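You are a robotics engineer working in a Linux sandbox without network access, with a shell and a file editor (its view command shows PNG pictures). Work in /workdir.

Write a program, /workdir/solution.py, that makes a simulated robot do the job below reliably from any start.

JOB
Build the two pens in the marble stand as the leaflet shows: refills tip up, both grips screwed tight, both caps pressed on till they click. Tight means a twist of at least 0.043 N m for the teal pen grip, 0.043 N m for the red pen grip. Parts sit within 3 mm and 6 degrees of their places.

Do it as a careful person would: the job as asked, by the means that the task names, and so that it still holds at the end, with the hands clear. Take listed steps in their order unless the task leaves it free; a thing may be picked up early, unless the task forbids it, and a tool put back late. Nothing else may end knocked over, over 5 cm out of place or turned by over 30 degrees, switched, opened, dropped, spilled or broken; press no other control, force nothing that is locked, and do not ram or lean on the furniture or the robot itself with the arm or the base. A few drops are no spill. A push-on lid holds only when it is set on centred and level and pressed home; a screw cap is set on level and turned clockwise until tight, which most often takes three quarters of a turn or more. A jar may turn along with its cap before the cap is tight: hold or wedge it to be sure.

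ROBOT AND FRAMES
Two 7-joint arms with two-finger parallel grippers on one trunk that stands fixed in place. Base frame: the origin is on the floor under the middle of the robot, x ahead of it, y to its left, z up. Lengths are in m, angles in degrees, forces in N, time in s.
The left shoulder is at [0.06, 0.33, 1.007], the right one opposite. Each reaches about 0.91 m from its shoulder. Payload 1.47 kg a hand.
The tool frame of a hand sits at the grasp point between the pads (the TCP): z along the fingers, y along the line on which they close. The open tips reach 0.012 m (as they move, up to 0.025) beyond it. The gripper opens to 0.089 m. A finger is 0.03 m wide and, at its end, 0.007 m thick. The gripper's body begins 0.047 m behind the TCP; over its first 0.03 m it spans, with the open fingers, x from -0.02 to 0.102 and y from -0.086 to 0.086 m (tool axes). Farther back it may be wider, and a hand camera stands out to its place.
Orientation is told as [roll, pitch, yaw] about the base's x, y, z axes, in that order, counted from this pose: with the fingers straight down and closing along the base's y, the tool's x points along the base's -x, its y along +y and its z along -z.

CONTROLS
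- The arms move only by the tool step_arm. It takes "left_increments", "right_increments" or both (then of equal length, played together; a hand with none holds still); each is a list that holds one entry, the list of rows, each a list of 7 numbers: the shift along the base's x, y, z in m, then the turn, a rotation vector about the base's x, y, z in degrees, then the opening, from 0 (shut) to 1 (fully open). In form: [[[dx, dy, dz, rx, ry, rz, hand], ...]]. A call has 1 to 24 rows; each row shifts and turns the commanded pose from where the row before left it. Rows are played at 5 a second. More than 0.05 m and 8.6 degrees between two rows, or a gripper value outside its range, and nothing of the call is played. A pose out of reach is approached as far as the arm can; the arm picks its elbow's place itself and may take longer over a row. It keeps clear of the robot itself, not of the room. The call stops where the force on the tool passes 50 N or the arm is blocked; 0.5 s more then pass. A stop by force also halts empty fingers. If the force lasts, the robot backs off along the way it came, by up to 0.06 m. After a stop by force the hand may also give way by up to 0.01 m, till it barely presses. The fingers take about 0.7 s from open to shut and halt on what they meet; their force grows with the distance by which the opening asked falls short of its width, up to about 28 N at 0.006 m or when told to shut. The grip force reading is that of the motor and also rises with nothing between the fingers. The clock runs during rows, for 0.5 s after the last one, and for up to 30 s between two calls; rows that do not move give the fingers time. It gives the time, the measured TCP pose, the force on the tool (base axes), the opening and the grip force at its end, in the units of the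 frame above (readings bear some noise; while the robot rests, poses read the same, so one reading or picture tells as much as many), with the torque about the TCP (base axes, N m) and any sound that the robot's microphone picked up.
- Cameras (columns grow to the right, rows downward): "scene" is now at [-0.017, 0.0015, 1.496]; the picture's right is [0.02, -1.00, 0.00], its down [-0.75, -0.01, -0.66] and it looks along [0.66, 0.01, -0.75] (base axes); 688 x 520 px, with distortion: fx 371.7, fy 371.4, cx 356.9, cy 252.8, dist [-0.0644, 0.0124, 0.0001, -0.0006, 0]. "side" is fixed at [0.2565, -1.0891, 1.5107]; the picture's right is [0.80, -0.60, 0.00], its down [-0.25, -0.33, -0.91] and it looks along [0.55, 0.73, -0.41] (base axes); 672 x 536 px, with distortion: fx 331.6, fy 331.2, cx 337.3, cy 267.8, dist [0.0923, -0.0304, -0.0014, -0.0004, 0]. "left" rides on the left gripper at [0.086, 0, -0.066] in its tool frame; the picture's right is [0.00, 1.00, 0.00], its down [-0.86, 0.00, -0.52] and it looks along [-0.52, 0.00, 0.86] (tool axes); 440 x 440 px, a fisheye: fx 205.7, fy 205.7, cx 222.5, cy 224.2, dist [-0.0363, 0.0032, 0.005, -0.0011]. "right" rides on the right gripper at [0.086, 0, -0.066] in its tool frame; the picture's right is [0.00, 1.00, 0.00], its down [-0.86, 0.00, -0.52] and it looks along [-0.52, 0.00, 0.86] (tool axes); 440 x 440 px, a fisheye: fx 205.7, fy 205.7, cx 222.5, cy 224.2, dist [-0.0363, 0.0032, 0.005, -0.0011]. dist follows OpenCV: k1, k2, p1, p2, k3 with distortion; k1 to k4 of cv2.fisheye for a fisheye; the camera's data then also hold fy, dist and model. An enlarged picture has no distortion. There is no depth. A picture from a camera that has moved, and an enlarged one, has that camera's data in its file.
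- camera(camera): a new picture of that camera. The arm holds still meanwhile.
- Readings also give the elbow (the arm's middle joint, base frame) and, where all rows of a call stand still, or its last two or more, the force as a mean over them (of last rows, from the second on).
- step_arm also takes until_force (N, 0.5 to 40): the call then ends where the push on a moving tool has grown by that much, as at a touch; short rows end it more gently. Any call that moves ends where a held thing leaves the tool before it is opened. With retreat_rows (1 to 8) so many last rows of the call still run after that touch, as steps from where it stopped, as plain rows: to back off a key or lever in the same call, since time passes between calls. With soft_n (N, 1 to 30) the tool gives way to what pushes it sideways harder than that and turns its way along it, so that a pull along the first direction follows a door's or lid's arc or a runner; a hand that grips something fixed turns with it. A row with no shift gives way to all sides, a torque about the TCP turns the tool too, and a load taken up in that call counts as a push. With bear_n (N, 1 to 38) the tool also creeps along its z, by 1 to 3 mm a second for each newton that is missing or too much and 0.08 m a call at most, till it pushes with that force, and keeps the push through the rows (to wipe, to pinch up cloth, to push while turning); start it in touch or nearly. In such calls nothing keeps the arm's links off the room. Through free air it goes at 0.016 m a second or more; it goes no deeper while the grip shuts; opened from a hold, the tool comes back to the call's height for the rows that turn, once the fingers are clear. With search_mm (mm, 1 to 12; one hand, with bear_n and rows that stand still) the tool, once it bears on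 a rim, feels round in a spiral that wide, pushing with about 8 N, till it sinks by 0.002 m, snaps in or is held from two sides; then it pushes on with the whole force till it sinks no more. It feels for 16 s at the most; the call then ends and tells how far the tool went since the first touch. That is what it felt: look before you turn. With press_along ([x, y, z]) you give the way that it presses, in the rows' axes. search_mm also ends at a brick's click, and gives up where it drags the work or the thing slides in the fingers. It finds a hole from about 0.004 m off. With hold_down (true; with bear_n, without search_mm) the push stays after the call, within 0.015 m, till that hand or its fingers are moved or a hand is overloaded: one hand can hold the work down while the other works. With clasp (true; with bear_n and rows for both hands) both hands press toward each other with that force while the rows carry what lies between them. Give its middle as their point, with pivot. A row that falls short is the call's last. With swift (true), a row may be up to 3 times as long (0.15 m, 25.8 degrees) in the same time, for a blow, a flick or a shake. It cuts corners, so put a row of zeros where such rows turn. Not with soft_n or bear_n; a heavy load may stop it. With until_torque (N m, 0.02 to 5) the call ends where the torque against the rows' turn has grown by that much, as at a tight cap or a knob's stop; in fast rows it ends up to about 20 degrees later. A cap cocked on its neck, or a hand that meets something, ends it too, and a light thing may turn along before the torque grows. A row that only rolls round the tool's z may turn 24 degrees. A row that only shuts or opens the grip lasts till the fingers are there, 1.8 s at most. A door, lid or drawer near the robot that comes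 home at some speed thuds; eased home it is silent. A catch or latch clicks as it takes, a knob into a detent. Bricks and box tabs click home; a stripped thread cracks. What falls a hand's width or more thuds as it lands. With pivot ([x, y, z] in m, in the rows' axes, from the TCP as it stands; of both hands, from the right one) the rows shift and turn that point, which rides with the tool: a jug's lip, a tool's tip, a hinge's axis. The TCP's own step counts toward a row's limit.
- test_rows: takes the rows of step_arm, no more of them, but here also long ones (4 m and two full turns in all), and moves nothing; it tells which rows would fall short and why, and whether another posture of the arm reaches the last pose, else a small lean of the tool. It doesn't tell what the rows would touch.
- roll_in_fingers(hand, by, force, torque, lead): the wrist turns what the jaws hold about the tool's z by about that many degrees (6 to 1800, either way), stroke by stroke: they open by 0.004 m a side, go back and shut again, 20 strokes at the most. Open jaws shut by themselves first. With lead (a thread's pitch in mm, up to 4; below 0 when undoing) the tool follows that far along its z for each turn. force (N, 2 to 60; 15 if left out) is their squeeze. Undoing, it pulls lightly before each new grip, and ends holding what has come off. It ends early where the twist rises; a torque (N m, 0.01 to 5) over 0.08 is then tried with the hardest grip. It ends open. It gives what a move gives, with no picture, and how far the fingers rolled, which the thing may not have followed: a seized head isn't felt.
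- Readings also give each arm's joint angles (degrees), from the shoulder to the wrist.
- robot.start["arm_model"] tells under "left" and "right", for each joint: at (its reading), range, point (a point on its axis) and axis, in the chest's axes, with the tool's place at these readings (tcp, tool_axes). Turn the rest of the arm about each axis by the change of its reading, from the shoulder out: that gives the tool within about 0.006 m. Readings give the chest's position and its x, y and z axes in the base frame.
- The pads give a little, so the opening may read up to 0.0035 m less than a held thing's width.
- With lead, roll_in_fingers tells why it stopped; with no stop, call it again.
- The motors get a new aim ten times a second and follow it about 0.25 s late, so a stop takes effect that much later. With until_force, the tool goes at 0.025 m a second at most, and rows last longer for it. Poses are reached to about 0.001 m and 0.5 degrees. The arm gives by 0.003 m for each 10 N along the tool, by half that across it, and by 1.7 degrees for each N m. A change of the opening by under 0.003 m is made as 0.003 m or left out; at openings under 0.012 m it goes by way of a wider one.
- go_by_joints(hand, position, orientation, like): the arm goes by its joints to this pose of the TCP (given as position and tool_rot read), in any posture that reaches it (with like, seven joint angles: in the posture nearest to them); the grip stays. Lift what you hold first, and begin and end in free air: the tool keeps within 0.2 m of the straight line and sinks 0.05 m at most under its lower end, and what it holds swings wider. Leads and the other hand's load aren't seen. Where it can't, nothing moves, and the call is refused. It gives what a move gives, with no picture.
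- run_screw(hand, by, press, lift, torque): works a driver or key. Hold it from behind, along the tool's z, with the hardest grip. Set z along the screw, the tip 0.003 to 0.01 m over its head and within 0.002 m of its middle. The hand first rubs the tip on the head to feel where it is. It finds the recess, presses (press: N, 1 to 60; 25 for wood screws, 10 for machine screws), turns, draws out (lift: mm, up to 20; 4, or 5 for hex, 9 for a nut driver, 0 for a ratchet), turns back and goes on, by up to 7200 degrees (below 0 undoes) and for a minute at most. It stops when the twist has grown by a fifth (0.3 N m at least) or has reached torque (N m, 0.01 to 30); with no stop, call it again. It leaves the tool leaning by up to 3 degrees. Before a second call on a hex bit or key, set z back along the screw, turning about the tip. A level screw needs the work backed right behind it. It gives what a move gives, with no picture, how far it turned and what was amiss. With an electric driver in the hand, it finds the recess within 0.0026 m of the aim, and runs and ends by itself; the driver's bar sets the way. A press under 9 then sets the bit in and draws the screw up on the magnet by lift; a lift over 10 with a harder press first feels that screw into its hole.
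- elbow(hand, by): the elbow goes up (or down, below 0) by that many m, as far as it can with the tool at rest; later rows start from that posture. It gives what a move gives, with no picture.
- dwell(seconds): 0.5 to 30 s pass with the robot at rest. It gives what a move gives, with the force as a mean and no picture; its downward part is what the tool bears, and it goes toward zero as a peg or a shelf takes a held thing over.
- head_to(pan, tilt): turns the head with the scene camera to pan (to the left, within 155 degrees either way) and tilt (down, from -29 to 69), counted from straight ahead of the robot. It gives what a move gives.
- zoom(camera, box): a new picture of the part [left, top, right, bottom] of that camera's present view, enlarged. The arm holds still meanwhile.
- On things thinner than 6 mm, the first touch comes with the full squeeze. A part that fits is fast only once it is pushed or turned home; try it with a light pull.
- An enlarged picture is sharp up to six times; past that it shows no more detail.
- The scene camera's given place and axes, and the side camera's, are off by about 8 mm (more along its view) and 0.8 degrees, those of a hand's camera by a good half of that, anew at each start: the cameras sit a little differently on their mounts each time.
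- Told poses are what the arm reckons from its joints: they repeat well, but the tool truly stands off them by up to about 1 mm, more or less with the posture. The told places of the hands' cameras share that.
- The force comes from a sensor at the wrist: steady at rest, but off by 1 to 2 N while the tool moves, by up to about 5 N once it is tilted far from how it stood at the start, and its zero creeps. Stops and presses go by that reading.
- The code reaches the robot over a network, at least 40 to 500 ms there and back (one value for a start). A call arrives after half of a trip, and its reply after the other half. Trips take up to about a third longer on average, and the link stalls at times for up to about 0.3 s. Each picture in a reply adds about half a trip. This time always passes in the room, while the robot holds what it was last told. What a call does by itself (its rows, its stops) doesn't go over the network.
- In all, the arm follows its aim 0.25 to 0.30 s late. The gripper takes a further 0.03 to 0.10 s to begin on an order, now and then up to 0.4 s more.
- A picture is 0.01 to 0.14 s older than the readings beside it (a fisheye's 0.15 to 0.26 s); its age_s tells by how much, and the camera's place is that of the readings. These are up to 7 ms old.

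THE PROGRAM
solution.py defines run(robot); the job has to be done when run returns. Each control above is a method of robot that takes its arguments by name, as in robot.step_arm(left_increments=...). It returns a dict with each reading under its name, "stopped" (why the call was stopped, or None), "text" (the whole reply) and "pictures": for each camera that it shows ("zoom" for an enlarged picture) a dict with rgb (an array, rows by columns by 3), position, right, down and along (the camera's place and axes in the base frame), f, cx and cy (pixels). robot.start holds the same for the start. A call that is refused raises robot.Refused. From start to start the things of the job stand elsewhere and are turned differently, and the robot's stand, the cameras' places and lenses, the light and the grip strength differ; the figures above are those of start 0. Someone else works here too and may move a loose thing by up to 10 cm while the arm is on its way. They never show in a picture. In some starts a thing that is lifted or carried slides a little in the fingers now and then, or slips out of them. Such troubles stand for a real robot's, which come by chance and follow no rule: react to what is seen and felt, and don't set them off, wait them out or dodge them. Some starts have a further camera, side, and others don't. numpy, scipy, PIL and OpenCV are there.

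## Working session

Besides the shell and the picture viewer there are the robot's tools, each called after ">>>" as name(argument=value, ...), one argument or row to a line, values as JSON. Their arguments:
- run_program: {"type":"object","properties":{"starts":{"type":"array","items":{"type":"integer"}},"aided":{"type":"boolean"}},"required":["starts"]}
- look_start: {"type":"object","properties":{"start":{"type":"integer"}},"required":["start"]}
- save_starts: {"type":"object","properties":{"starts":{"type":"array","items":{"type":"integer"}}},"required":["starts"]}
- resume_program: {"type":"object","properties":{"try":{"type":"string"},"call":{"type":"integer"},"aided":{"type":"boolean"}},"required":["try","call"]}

Start 0 reads:
clock: 0.0
left_position: [0.5679, 0.3232, 1.0157]
left_tool_rot: [0.0, 0.0, 0.0]
left_contact_force: [0.0, 0.0, 0.0]
left_torque: [0.0, 0.0, 0.0]
left_opening: 0.0889
left_finger_force: 0.0
left_joint angles: [-109.2, -26.8, 95.6, 100.6, 27.3, 78.1, 161.0]
left_elbow: [0.154, 0.218, 1.266]
right_position: [0.3875, -0.0565, 1.0631]
right_tool_rot: [0.0, 0.0, 0.0]
right_contact_force: [0.0, 0.0, 0.0]
right_torque: [0.0, 0.0, 0.0]
right_opening: 0.0889
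right_finger_force: 0.1
right_joint angles: [36.1, -10.3, 3.4, 112.2, 0.6, 78.1, -140.7]
right_elbow: [0.0579, -0.3282, 1.3049]
chest position: [0.0001, 0.0002, 1.0071]
chest axes: [[1.0, 0.0, 0.0], [0.0, 1.0, 0.0], [0.0, 0.0, 1.0]]
head pan, tilt: [1.0, 48.7]
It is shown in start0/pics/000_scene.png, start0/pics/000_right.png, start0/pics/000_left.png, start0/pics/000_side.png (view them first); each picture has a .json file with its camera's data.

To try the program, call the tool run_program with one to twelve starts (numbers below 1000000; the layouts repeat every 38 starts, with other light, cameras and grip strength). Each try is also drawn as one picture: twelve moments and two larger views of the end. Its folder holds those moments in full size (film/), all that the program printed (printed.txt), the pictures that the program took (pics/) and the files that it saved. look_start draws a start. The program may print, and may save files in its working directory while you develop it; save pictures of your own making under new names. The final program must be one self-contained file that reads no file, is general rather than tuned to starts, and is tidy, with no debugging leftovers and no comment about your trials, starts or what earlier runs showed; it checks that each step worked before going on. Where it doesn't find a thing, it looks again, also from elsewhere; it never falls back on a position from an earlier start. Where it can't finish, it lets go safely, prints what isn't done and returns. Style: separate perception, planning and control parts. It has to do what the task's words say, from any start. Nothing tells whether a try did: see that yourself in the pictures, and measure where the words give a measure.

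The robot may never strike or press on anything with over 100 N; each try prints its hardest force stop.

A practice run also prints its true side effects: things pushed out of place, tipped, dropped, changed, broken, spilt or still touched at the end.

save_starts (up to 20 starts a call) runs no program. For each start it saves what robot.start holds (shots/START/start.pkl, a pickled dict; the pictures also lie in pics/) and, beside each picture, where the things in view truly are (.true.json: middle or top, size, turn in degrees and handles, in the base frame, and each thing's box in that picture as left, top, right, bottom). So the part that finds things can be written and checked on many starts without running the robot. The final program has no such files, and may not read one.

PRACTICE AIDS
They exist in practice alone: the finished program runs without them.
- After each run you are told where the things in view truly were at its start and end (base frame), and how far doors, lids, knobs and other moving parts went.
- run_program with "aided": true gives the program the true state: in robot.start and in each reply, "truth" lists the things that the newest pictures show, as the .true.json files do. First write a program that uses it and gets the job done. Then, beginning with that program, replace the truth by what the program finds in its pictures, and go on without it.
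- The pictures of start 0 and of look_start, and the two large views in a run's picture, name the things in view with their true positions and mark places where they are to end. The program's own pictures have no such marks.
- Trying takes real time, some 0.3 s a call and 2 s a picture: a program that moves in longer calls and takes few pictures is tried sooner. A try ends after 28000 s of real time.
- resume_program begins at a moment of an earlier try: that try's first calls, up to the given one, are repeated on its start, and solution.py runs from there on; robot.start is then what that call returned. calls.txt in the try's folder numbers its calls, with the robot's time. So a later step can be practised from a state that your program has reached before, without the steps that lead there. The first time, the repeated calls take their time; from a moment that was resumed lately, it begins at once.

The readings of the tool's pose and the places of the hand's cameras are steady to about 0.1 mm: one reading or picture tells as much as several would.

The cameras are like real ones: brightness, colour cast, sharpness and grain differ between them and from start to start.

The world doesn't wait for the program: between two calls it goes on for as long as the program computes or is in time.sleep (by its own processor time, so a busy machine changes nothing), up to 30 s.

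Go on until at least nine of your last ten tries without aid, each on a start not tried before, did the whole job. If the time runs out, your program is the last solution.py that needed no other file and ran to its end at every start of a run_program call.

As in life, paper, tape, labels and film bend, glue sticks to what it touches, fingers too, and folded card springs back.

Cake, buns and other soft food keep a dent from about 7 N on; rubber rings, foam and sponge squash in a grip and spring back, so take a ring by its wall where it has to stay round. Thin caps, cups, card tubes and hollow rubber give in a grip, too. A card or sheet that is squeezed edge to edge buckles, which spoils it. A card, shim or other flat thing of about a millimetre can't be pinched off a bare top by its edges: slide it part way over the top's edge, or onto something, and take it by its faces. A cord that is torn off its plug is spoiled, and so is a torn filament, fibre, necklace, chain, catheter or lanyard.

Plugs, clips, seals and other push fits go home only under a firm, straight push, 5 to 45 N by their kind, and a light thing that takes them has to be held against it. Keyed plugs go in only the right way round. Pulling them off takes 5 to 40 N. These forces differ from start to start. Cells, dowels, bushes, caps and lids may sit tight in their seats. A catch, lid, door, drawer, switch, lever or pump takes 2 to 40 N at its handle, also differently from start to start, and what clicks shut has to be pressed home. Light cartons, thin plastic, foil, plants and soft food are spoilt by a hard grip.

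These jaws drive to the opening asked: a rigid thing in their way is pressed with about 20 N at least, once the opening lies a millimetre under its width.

```bash
cd /workdir; ls -laR . | head -50; cat start0/pics/*.json; nproc; free -g; python3 -c "import cv2, scipy, numpy; print(cv2.__version__, scipy.__version__, numpy.__version__)"
```

```text
.:
total 16
drwxr-xr-x  4 agent agent 4096 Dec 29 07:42 .
drwxr-xr-x 22 root  root  4096 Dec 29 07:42 ..
drwxr-xr-x  2 agent agent 4096 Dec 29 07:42 pics
drwxr-xr-x  3 agent agent 4096 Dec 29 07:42 start0

./pics:
total 8
drwxr-xr-x 2 agent agent 4096 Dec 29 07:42 .
drwxr-xr-x 4 agent agent 4096 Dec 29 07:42 ..

./start0:
total 12
drwxr-xr-x 3 agent agent 4096 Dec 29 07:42 .
drwxr-xr-x 4 agent agent 4096 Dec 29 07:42 ..
drwxr-xr-x 2 agent agent 4096 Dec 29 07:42 pics

./start0/pics:
total 1664
drwxr-xr-x 2 agent agent   4096 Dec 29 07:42 .
drwxr-xr-x 3 agent agent   4096 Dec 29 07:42 ..
-rw-r--r-- 1 agent agent    273 Jan  1  1970 000_left.json
-rw-r--r-- 1 agent agent 296235 Jan  1  1970 000_left.png
-rw-r--r-- 1 agent agent    272 Jan  1  1970 000_right.json
-rw-r--r-- 1 agent agent 258521 Jan  1  1970 000_right.png
-rw-r--r-- 1 agent agent    275 Jan  1  1970 000_scene.json
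-rw-r--r-- 1 agent agent 475495 Jan  1  1970 000_scene.png
-rw-r--r-- 1 agent agent    277 Jan  1  1970 000_side.json
-rw-r--r-- 1 agent agent 638260 Jan  1  1970 000_side.png
{"position": [0.4815, 0.3237, 1.0817], "right": [-0.0004, 1.0, -0.0011], "down": [0.8562, 0.0009, 0.5168], "along": [0.5168, -0.0007, -0.8562], "f": 205.7, "cx": 222.5, "cy": 224.2, "fy": 205.7, "dist": [-0.0363, 0.0032, 0.005, -0.0011], "model": "fisheye", "age_s": 0.231}{"position": [0.3013, -0.057, 1.1294], "right": [-0.001, 1.0, -0.0012], "down": [0.8559, 0.0014, 0.5171], "along": [0.5171, -0.0005, -0.8559], "f": 205.7, "cx": 222.5, "cy": 224.2, "fy": 205.7, "dist": [-0.0363, 0.0032, 0.005, -0.0011], "model": "fisheye", "age_s": 0.206}{"position": [-0.017, 0.0015, 1.496], "right": [0.0167, -0.9999, 0.0], "down": [-0.7514, -0.0125, -0.6598], "along": [0.6597, 0.011, -0.7515], "f": 371.7, "cx": 356.9, "cy": 252.8, "fy": 371.4, "dist": [-0.0644, 0.0124, 0.0001, -0.0006, 0], "model": "radial", "age_s": 0.101}{"position": [0.2565, -1.0891, 1.5107], "right": [0.7974, -0.6035, 0.0], "down": [-0.2483, -0.3281, -0.9114], "along": [0.55, 0.7268, -0.4114], "f": 331.6, "cx": 337.3, "cy": 267.8, "fy": 331.2, "dist": [0.0923, -0.0304, -0.0014, -0.0004, 0], "model": "radial", "age_s": 0.091}2
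               total        used        free      shared  buff/cache   available
Mem:               3           0           3           0           0           3
Swap:              0           0           0
4.12.0 1.16.1 2.3.5
```

View /workdir/start0/pics/000_scene.png

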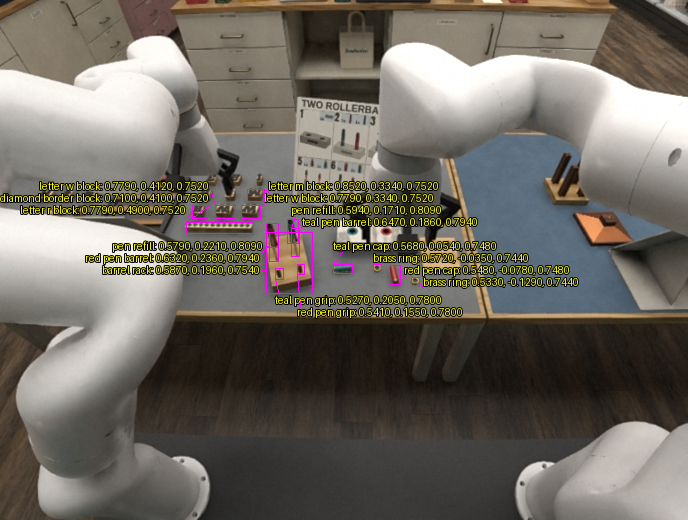

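View /workdir/start0/pics/000_right.png

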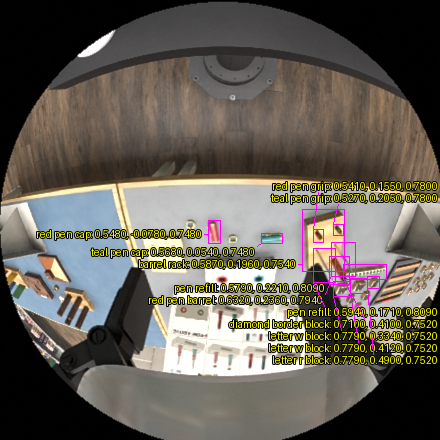

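View /workdir/start0/pics/000_left.png

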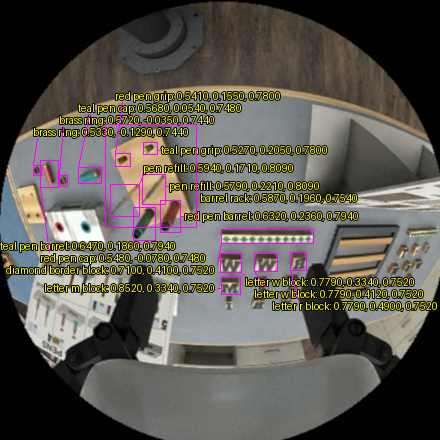

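View /workdir/start0/pics/000_side.png

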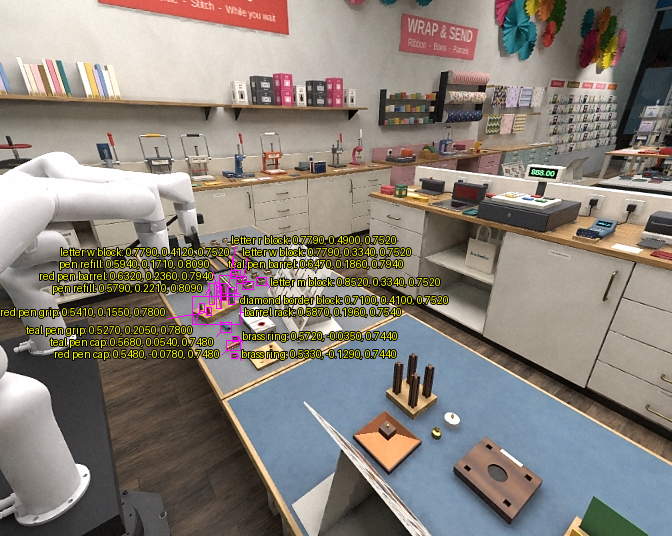

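>>> save_starts(
  starts=[0,1,2,3,4,5,6,7,8,9,10,11,12,13,14,15,16,17,18,19],
)

```text
shots/0: start.pkl, pics/000_scene.true.json, pics/000_right.true.json, pics/000_left.true.json, pics/000_side.true.json
shots/1: start.pkl, pics/000_scene.true.json, pics/000_right.true.json, pics/000_left.true.json, pics/000_side.true.json
shots/2: start.pkl, pics/000_scene.true.json, pics/000_right.true.json, pics/000_left.true.json, pics/000_side.true.json
shots/3: start.pkl, pics/000_scene.true.json, pics/000_right.true.json, pics/000_left.true.json, pics/000_side.true.json
shots/4: start.pkl, pics/000_scene.true.json, pics/000_right.true.json, pics/000_left.true.json, pics/000_side.true.json
shots/5: start.pkl, pics/000_scene.true.json, pics/000_right.true.json, pics/000_left.true.json, pics/000_side.true.json
shots/6: start.pkl, pics/000_scene.true.json, pics/000_right.true.json, pics/000_left.true.json, pics/000_side.true.json
shots/7: start.pkl, pics/000_scene.true.json, pics/000_right.true.json, pics/000_left.true.json, pics/000_side.true.json
shots/8: start.pkl, pics/000_scene.true.json, pics/000_right.true.json, pics/000_left.true.json, pics/000_side.true.json
shots/9: start.pkl, pics/000_scene.true.json, pics/000_right.true.json, pics/000_left.true.json, pics/000_side.true.json
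shots/10: start.pkl, pics/000_scene.true.json, pics/000_right.true.json, pics/000_left.true.json, pics/000_side.true.json
shots/11: start.pkl, pics/000_scene.true.json, pics/000_right.true.json, pics/000_left.true.json, pics/000_side.true.json
shots/12: start.pkl, pics/000_scene.true.json, pics/000_right.true.json, pics/000_left.true.json, pics/000_side.true.json
shots/13: start.pkl, pics/000_scene.true.json, pics/000_right.true.json, pics/000_left.true.json, pics/000_side.true.json
shots/14: start.pkl, pics/000_scene.true.json, pics/000_right.true.json, pics/000_left.true.json, pics/000_side.true.json
shots/15: start.pkl, pics/000_scene.true.json, pics/000_right.true.json, pics/000_left.true.json, pics/000_side.true.json
shots/16: start.pkl, pics/000_scene.true.json, pics/000_right.true.json, pics/000_left.true.json, pics/000_side.true.json
shots/17: start.pkl, pics/000_scene.true.json, pics/000_right.true.json, pics/000_left.true.json, pics/000_side.true.json
shots/18: start.pkl, pics/000_scene.true.json, pics/000_right.true.json, pics/000_left.true.json, pics/000_side.true.json
shots/19: start.pkl, pics/000_scene.true.json, pics/000_right.true.json, pics/000_left.true.json, pics/000_side.true.json
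```

```bash
cd /workdir; ls -R shots | head -30; cat shots/0/pics/*scene*.true.json; python3 -c "
import pickle
d=pickle.load(open('shots/0/start.pkl','rb'))
for k,v in d.items():
    if k!='pictures': print(k,':',v)
print({k:{a:(b if a!='rgb' else b.shape) for a,b in v.items()} for k,v in d['pictures'].items()})
"
```

```text
shots:
0
1
10
11
12
13
14
15
16
17
18
19
2
3
4
5
6
7
8
9

shots/0:
pics
start.pkl

shots/0/pics:
000_left.json
000_left.png
000_left.true.json
{"time_s": 0.0, "things": [{"name": "teal pen barrel", "centre": [0.647, 0.186, 0.794], "size": [0.017, 0.02, 0.096], "yaw": -74.0, "tilt": 0, "foot_top_z": [0.746, 0.842], "box": [287, 219, 298, 243]}, {"name": "brass ring", "centre": [0.533, -0.129, 0.744], "size": [0.019, 0.019, 0.008], "yaw": 146.0, "tilt": 0, "foot_top_z": [0.74, 0.748], "box": [411, 277, 419, 285]}, {"name": "pen refill", "centre": [0.579, 0.221, 0.809], "size": [0.006, 0.006, 0.126], "yaw": -74.0, "tilt": 0, "foot_top_z": [0.746, 0.872], "box": [269, 232, 278, 261]}, {"name": "red pen barrel", "centre": [0.632, 0.236, 0.794], "size": [0.017, 0.02, 0.096], "yaw": -74.0, "tilt": 0, "foot_top_z": [0.746, 0.842], "box": [266, 223, 278, 247]}, {"name": "brass ring", "centre": [0.572, -0.035, 0.744], "size": [0.019, 0.019, 0.008], "yaw": -120.0, "tilt": 0, "foot_top_z": [0.74, 0.748], "box": [373, 264, 381, 273]}, {"name": "pen refill", "centre": [0.594, 0.171, 0.809], "size": [0.006, 0.006, 0.126], "yaw": -74.0, "tilt": 0, "foot_top_z": [0.746, 0.872], "box": [291, 228, 299, 256]}, {"name": "teal pen grip", "centre": [0.527, 0.205, 0.78], "size": [0.017, 0.016, 0.038], "yaw": -74.0, "tilt": 0, "foot_top_z": [0.761, 0.799], "box": [275, 268, 283, 279]}, {"name": "teal pen cap", "centre": [0.568, 0.054, 0.748], "size": [0.017, 0.019, 0.048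], "yaw": -172.0, "tilt": 90, "foot_top_z": [0.737, 0.759], "box": [333, 264, 352, 273]}, {"name": "red pen grip", "centre": [0.541, 0.155, 0.78], "size": [0.017, 0.016, 0.038], "yaw": -74.0, "tilt": 0, "foot_top_z": [0.761, 0.799], "box": [297, 264, 304, 274]}, {"name": "red pen cap", "centre": [0.548, -0.078, 0.748], "size": [0.017, 0.019, 0.048], "yaw": -82.0, "tilt": 90, "foot_top_z": [0.737, 0.759], "box": [389, 265, 400, 284]}, {"name": "barrel rack", "centre": [0.587, 0.196, 0.754], "size": [0.096, 0.16, 0.028], "yaw": -74.0, "tilt": 0, "foot_top_z": [0.74, 0.768], "box": [266, 232, 312, 293]}, {"name": "diamond border block", "centre": [0.71, 0.41, 0.752], "size": [0.19, 0.017, 0.023], "yaw": 89.0, "tilt": 0, "foot_top_z": [0.74, 0.763], "box": [186, 222, 253, 233]}, {"name": "letter w block", "centre": [0.779, 0.334, 0.752], "size": [0.044, 0.034, 0.023], "yaw": 86.0, "tilt": 0, "foot_top_z": [0.74, 0.763], "box": [241, 205, 260, 218]}, {"name": "letter w block", "centre": [0.779, 0.412, 0.752], "size": [0.044, 0.034, 0.023], "yaw": 87.0, "tilt": 0, "foot_top_z": [0.74, 0.763], "box": [215, 205, 235, 218]}, {"name": "letter r block", "centre": [0.779, 0.49, 0.752], "size": [0.029, 0.034, 0.023], "yaw": 94.0, "tilt": 0, "foot_top_z": [0.74, 0.763], "box": [192, 205, 207, 218]}, {"name": "letter m block", "centre": [0.852, 0.334, 0.752], "size": [0.041, 0.034, 0.023], "yaw": 87.0, "tilt": 0, "foot_top_z": [0.74, 0.763], "box": [247, 189, 264, 201]}]}stopped : None
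text : clock: 0.0
left_position: [0.5679, 0.3232, 1.0157]
left_tool_rot: [0.0, 0.0, 0.0]
left_contact_force: [0.0, 0.0, 0.0]
left_torque: [0.0, 0.0, 0.0]
left_opening: 0.0889
left_finger_force: 0.0
left_joint angles: [-109.2, -26.8, 95.6, 100.6, 27.3, 78.1, 161.0]
left_elbow: [0.154, 0.218, 1.266]
right_position: [0.3875, -0.0565, 1.0631]
right_tool_rot: [0.0, 0.0, 0.0]
right_contact_force: [0.0, 0.0, 0.0]
right_torque: [0.0, 0.0, 0.0]
right_opening: 0.0889
right_finger_force: 0.1
right_joint angles: [36.1, -10.3, 3.4, 112.2, 0.6, 78.1, -140.7]
right_elbow: [0.0579, -0.3282, 1.3049]
chest position: [0.0001, 0.0002, 1.0071]
chest axes: [[1.0, 0.0, 0.0], [0.0, 1.0, 0.0], [0.0, 0.0, 1.0]]
head pan, tilt: [1.0, 48.7]
clock : 0.0
left_position : [0.5679, 0.3232, 1.0157]
left_tool_rot : [0.0, 0.0, 0.0]
left_contact_force : [0.0, 0.0, 0.0]
left_torque : [0.0, 0.0, 0.0]
left_opening : 0.0889
left_finger_force : 0.0
left_joint angles : [-109.2, -26.8, 95.6, 100.6, 27.3, 78.1, 161.0]
left_elbow : [0.154, 0.218, 1.266]
right_position : [0.3875, -0.0565, 1.0631]
right_tool_rot : [0.0, 0.0, 0.0]
right_contact_force : [0.0, 0.0, 0.0]
right_torque : [0.0, 0.0, 0.0]
right_opening : 0.0889
right_finger_force : 0.1
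right_joint angles : [36.1, -10.3, 3.4, 112.2, 0.6, 78.1, -140.7]
right_elbow : [0.0579, -0.3282, 1.3049]
chest position : [0.0001, 0.0002, 1.0071]
chest axes : [[1.0, 0.0, 0.0], [0.0, 1.0, 0.0], [0.0, 0.0, 1.0]]
head pan, tilt : [1.0, 48.7]
arm_model : {'left': {'at': [-109.16, -26.8, 95.56, 100.59, 27.31, 78.07, 160.96], 'range': [[-175.0, 175.0], [-116.0, 118.0], [-175.0, 175.0], [-3.0, 181.0], [-175.0, 175.0], [-95.0, 178.0], [-175.0, 175.0]], 'point': [[0.06, 0.33, 0.0], [0.06, 0.33, 0.0], [0.1034, 0.2052, 0.2615], [0.1542, 0.2181, 0.2592], [0.496, 0.2984, 0.2557], [0.496, 0.2984, 0.2557], [0.5679, 0.3232, 0.1587]], 'axis': [[0.0, 0.0, -1.0], [-0.9446, -0.3283, 0.0], [-0.148, 0.4259, -0.8926], [-0.2001, 0.8709, 0.4488], [-0.9248, -0.3192, 0.207], [-0.3263, 0.9453, -0.0001], [0.0003, 0.0002, 1.0]], 'slides': [False, False, False, False, False, False, False], 'tcp': [0.5678, 0.3232, 0.0089], 'tool_axes': [[-1.0, -0.0001, 0.0003], [-0.0001, 1.0, -0.0002], [-0.0003, -0.0002, -1.0]]}, 'right': {'at': [36.15, -10.27, 3.39, 112.19, 0.61, 78.05, -140.66], 'range': [[-175.0, 175.0], [-116.0, 118.0], [-175.0, 175.0], [-3.0, 181.0], [-175.0, 175.0], [-95.0, 178.0], [-175.0, 175.0]], 'point': [[0.06, -0.33, 0.0], [0.06, -0.33, 0.0], [0.0178, -0.3608, 0.2883], [0.0576, -0.3279, 0.2976], [0.3286, -0.1046, 0.3026], [0.3286, -0.1046, 0.3026], [0.3874, -0.0564, 0.2056]], 'axis': [[0.0, 0.0, 1.0], [-0.5898, 0.8075, 0.0], [-0.144, -0.1052, 0.984], [-0.6358, 0.7718, -0.0106], [0.7565, 0.6204, -0.2069], [-0.6342, 0.7732, -0.0002], [0.0002, -0.0001, -1.0]], 'slides': [False, False, False, False, False, False, False], 'tcp': [0.3874, -0.0564, 0.0558], 'tool_axes': [[-1.0, -0.0003, -0.0002], [-0.0003, 1.0, -0.0001], [0.0002, -0.0001, -1.0]]}}
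{'scene': {'position': array([-0.017 ,  0.0015,  1.496 ]), 'right': array([ 0.0167, -0.9999,  0.    ]), 'down': array([-0.7514, -0.0125, -0.6598]), 'along': array([ 0.6597,  0.011 , -0.7515]), 'f': 371.7, 'cx': 356.9, 'cy': 252.8, 'fy': 371.4, 'dist': array([-0.0644,  0.0124,  0.0001, -0.0006,  0.    ]), 'model': 'radial', 'age_s': 0.101, 'rgb': (520, 688, 3)}, 'right': {'position': array([ 0.3013, -0.057 ,  1.1294]), 'right': array([-0.001 ,  1.    , -0.0012]), 'down': array([0.8559, 0.0014, 0.5171]), 'along': array([ 5.171e-01, -5.000e-04, -8.559e-01]), 'f': 205.7, 'cx': 222.5, 'cy': 224.2, 'fy': 205.7, 'dist': array([-0.0363,  0.0032,  0.005 , -0.0011]), 'model': 'fisheye', 'age_s': 0.206, 'rgb': (440, 440, 3)}, 'left': {'position': array([0.4815, 0.3237, 1.0817]), 'right': array([-4.0e-04,  1.0e+00, -1.1e-03]), 'down': array([0.8562, 0.0009, 0.5168]), 'along': array([ 5.168e-01, -7.000e-04, -8.562e-01]), 'f': 205.7, 'cx': 222.5, 'cy': 224.2, 'fy': 205.7, 'dist': array([-0.0363,  0.0032,  0.005 , -0.0011]), 'model': 'fisheye', 'age_s': 0.231, 'rgb': (440, 440, 3)}, 'side': {'position': array([ 0.2565, -1.0891,  1.5107]), 'right': array([ 0.7974, -0.6035,  0.    ]), 'down': array([-0.2483, -0.3281, -0.9114]), 'along': array([ 0.55  ,  0.7268, -0.4114]), 'f': 331.6, 'cx': 337.3, 'cy': 267.8, 'fy': 331.2, 'dist': array([ 0.0923, -0.0304, -0.0014, -0.0004,  0.    ]), 'model': 'radial', 'age_s': 0.091, 'rgb': (536, 672, 3)}}
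```

```bash
cd /workdir; python3 -c "
import json,pickle,glob
import numpy as np
for s in range(20):
    th={}
    for f in glob.glob(f'shots/{s}/pics/*.true.json'):
        for t in json.load(open(f))['things']:
            th[(t['name'],tuple(t['centre']))]=t
    d=pickle.load(open(f'shots/{s}/start.pkl','rb'))
    print('START',s,d['left_position'],d['right_position'],d['head pan, tilt'],list(d['pictures']), d['chest position'])
    for k in sorted(th):
        t=th[k]
        if 'block' in t['name']: continue
        print('   ',t['name'],t['centre'],t['size'],t['yaw'],t['tilt'],t['foot_top_z'],{a:b for a,b in t.items() if a not in ('name','centre','size','yaw','tilt','foot_top_z','box')})
" | head -200
python3 -c "
from PIL import Image
W=Image.new('RGB',(688*3,520*3))
for i in range(9):
    W.paste(Image.open(f'/workdir/shots/{i}/pics/000_scene.png'),((i%3)*688,(i//3)*520))
W.save('/workdir/pics/m0.png')
"
```

```text
START 0 [0.5679, 0.3232, 1.0157] [0.3875, -0.0565, 1.0631] [1.0, 48.7] ['scene', 'right', 'left', 'side'] [0.0001, 0.0002, 1.0071]
    barrel rack [0.587, 0.196, 0.754] [0.096, 0.16, 0.028] -74.0 0 [0.74, 0.768] {}
    brass ring [0.533, -0.129, 0.744] [0.019, 0.019, 0.008] 146.0 0 [0.74, 0.748] {}
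    brass ring [0.572, -0.035, 0.744] [0.019, 0.019, 0.008] -120.0 0 [0.74, 0.748] {}
    pen refill [0.579, 0.221, 0.809] [0.006, 0.006, 0.126] -74.0 0 [0.746, 0.872] {}
    pen refill [0.594, 0.171, 0.809] [0.006, 0.006, 0.126] -74.0 0 [0.746, 0.872] {}
    red pen barrel [0.632, 0.236, 0.794] [0.017, 0.02, 0.096] -74.0 0 [0.746, 0.842] {}
    red pen cap [0.548, -0.078, 0.748] [0.017, 0.019, 0.048] -82.0 90 [0.737, 0.759] {}
    red pen grip [0.541, 0.155, 0.78] [0.017, 0.016, 0.038] -74.0 0 [0.761, 0.799] {}
    teal pen barrel [0.647, 0.186, 0.794] [0.017, 0.02, 0.096] -74.0 0 [0.746, 0.842] {}
    teal pen cap [0.568, 0.054, 0.748] [0.017, 0.019, 0.048] -172.0 90 [0.737, 0.759] {}
    teal pen grip [0.527, 0.205, 0.78] [0.017, 0.016, 0.038] -74.0 0 [0.761, 0.799] {}Traceback (most recent call last):
  File "<string>", line 10, in <module>
    print('START',s,d['left_position'],d['right_position'],d['head pan, tilt'],list(d['pictures']), d['chest position'])
                                                           ~^^^^^^^^^^^^^^^^^^
KeyError: 'head pan, tilt'
```

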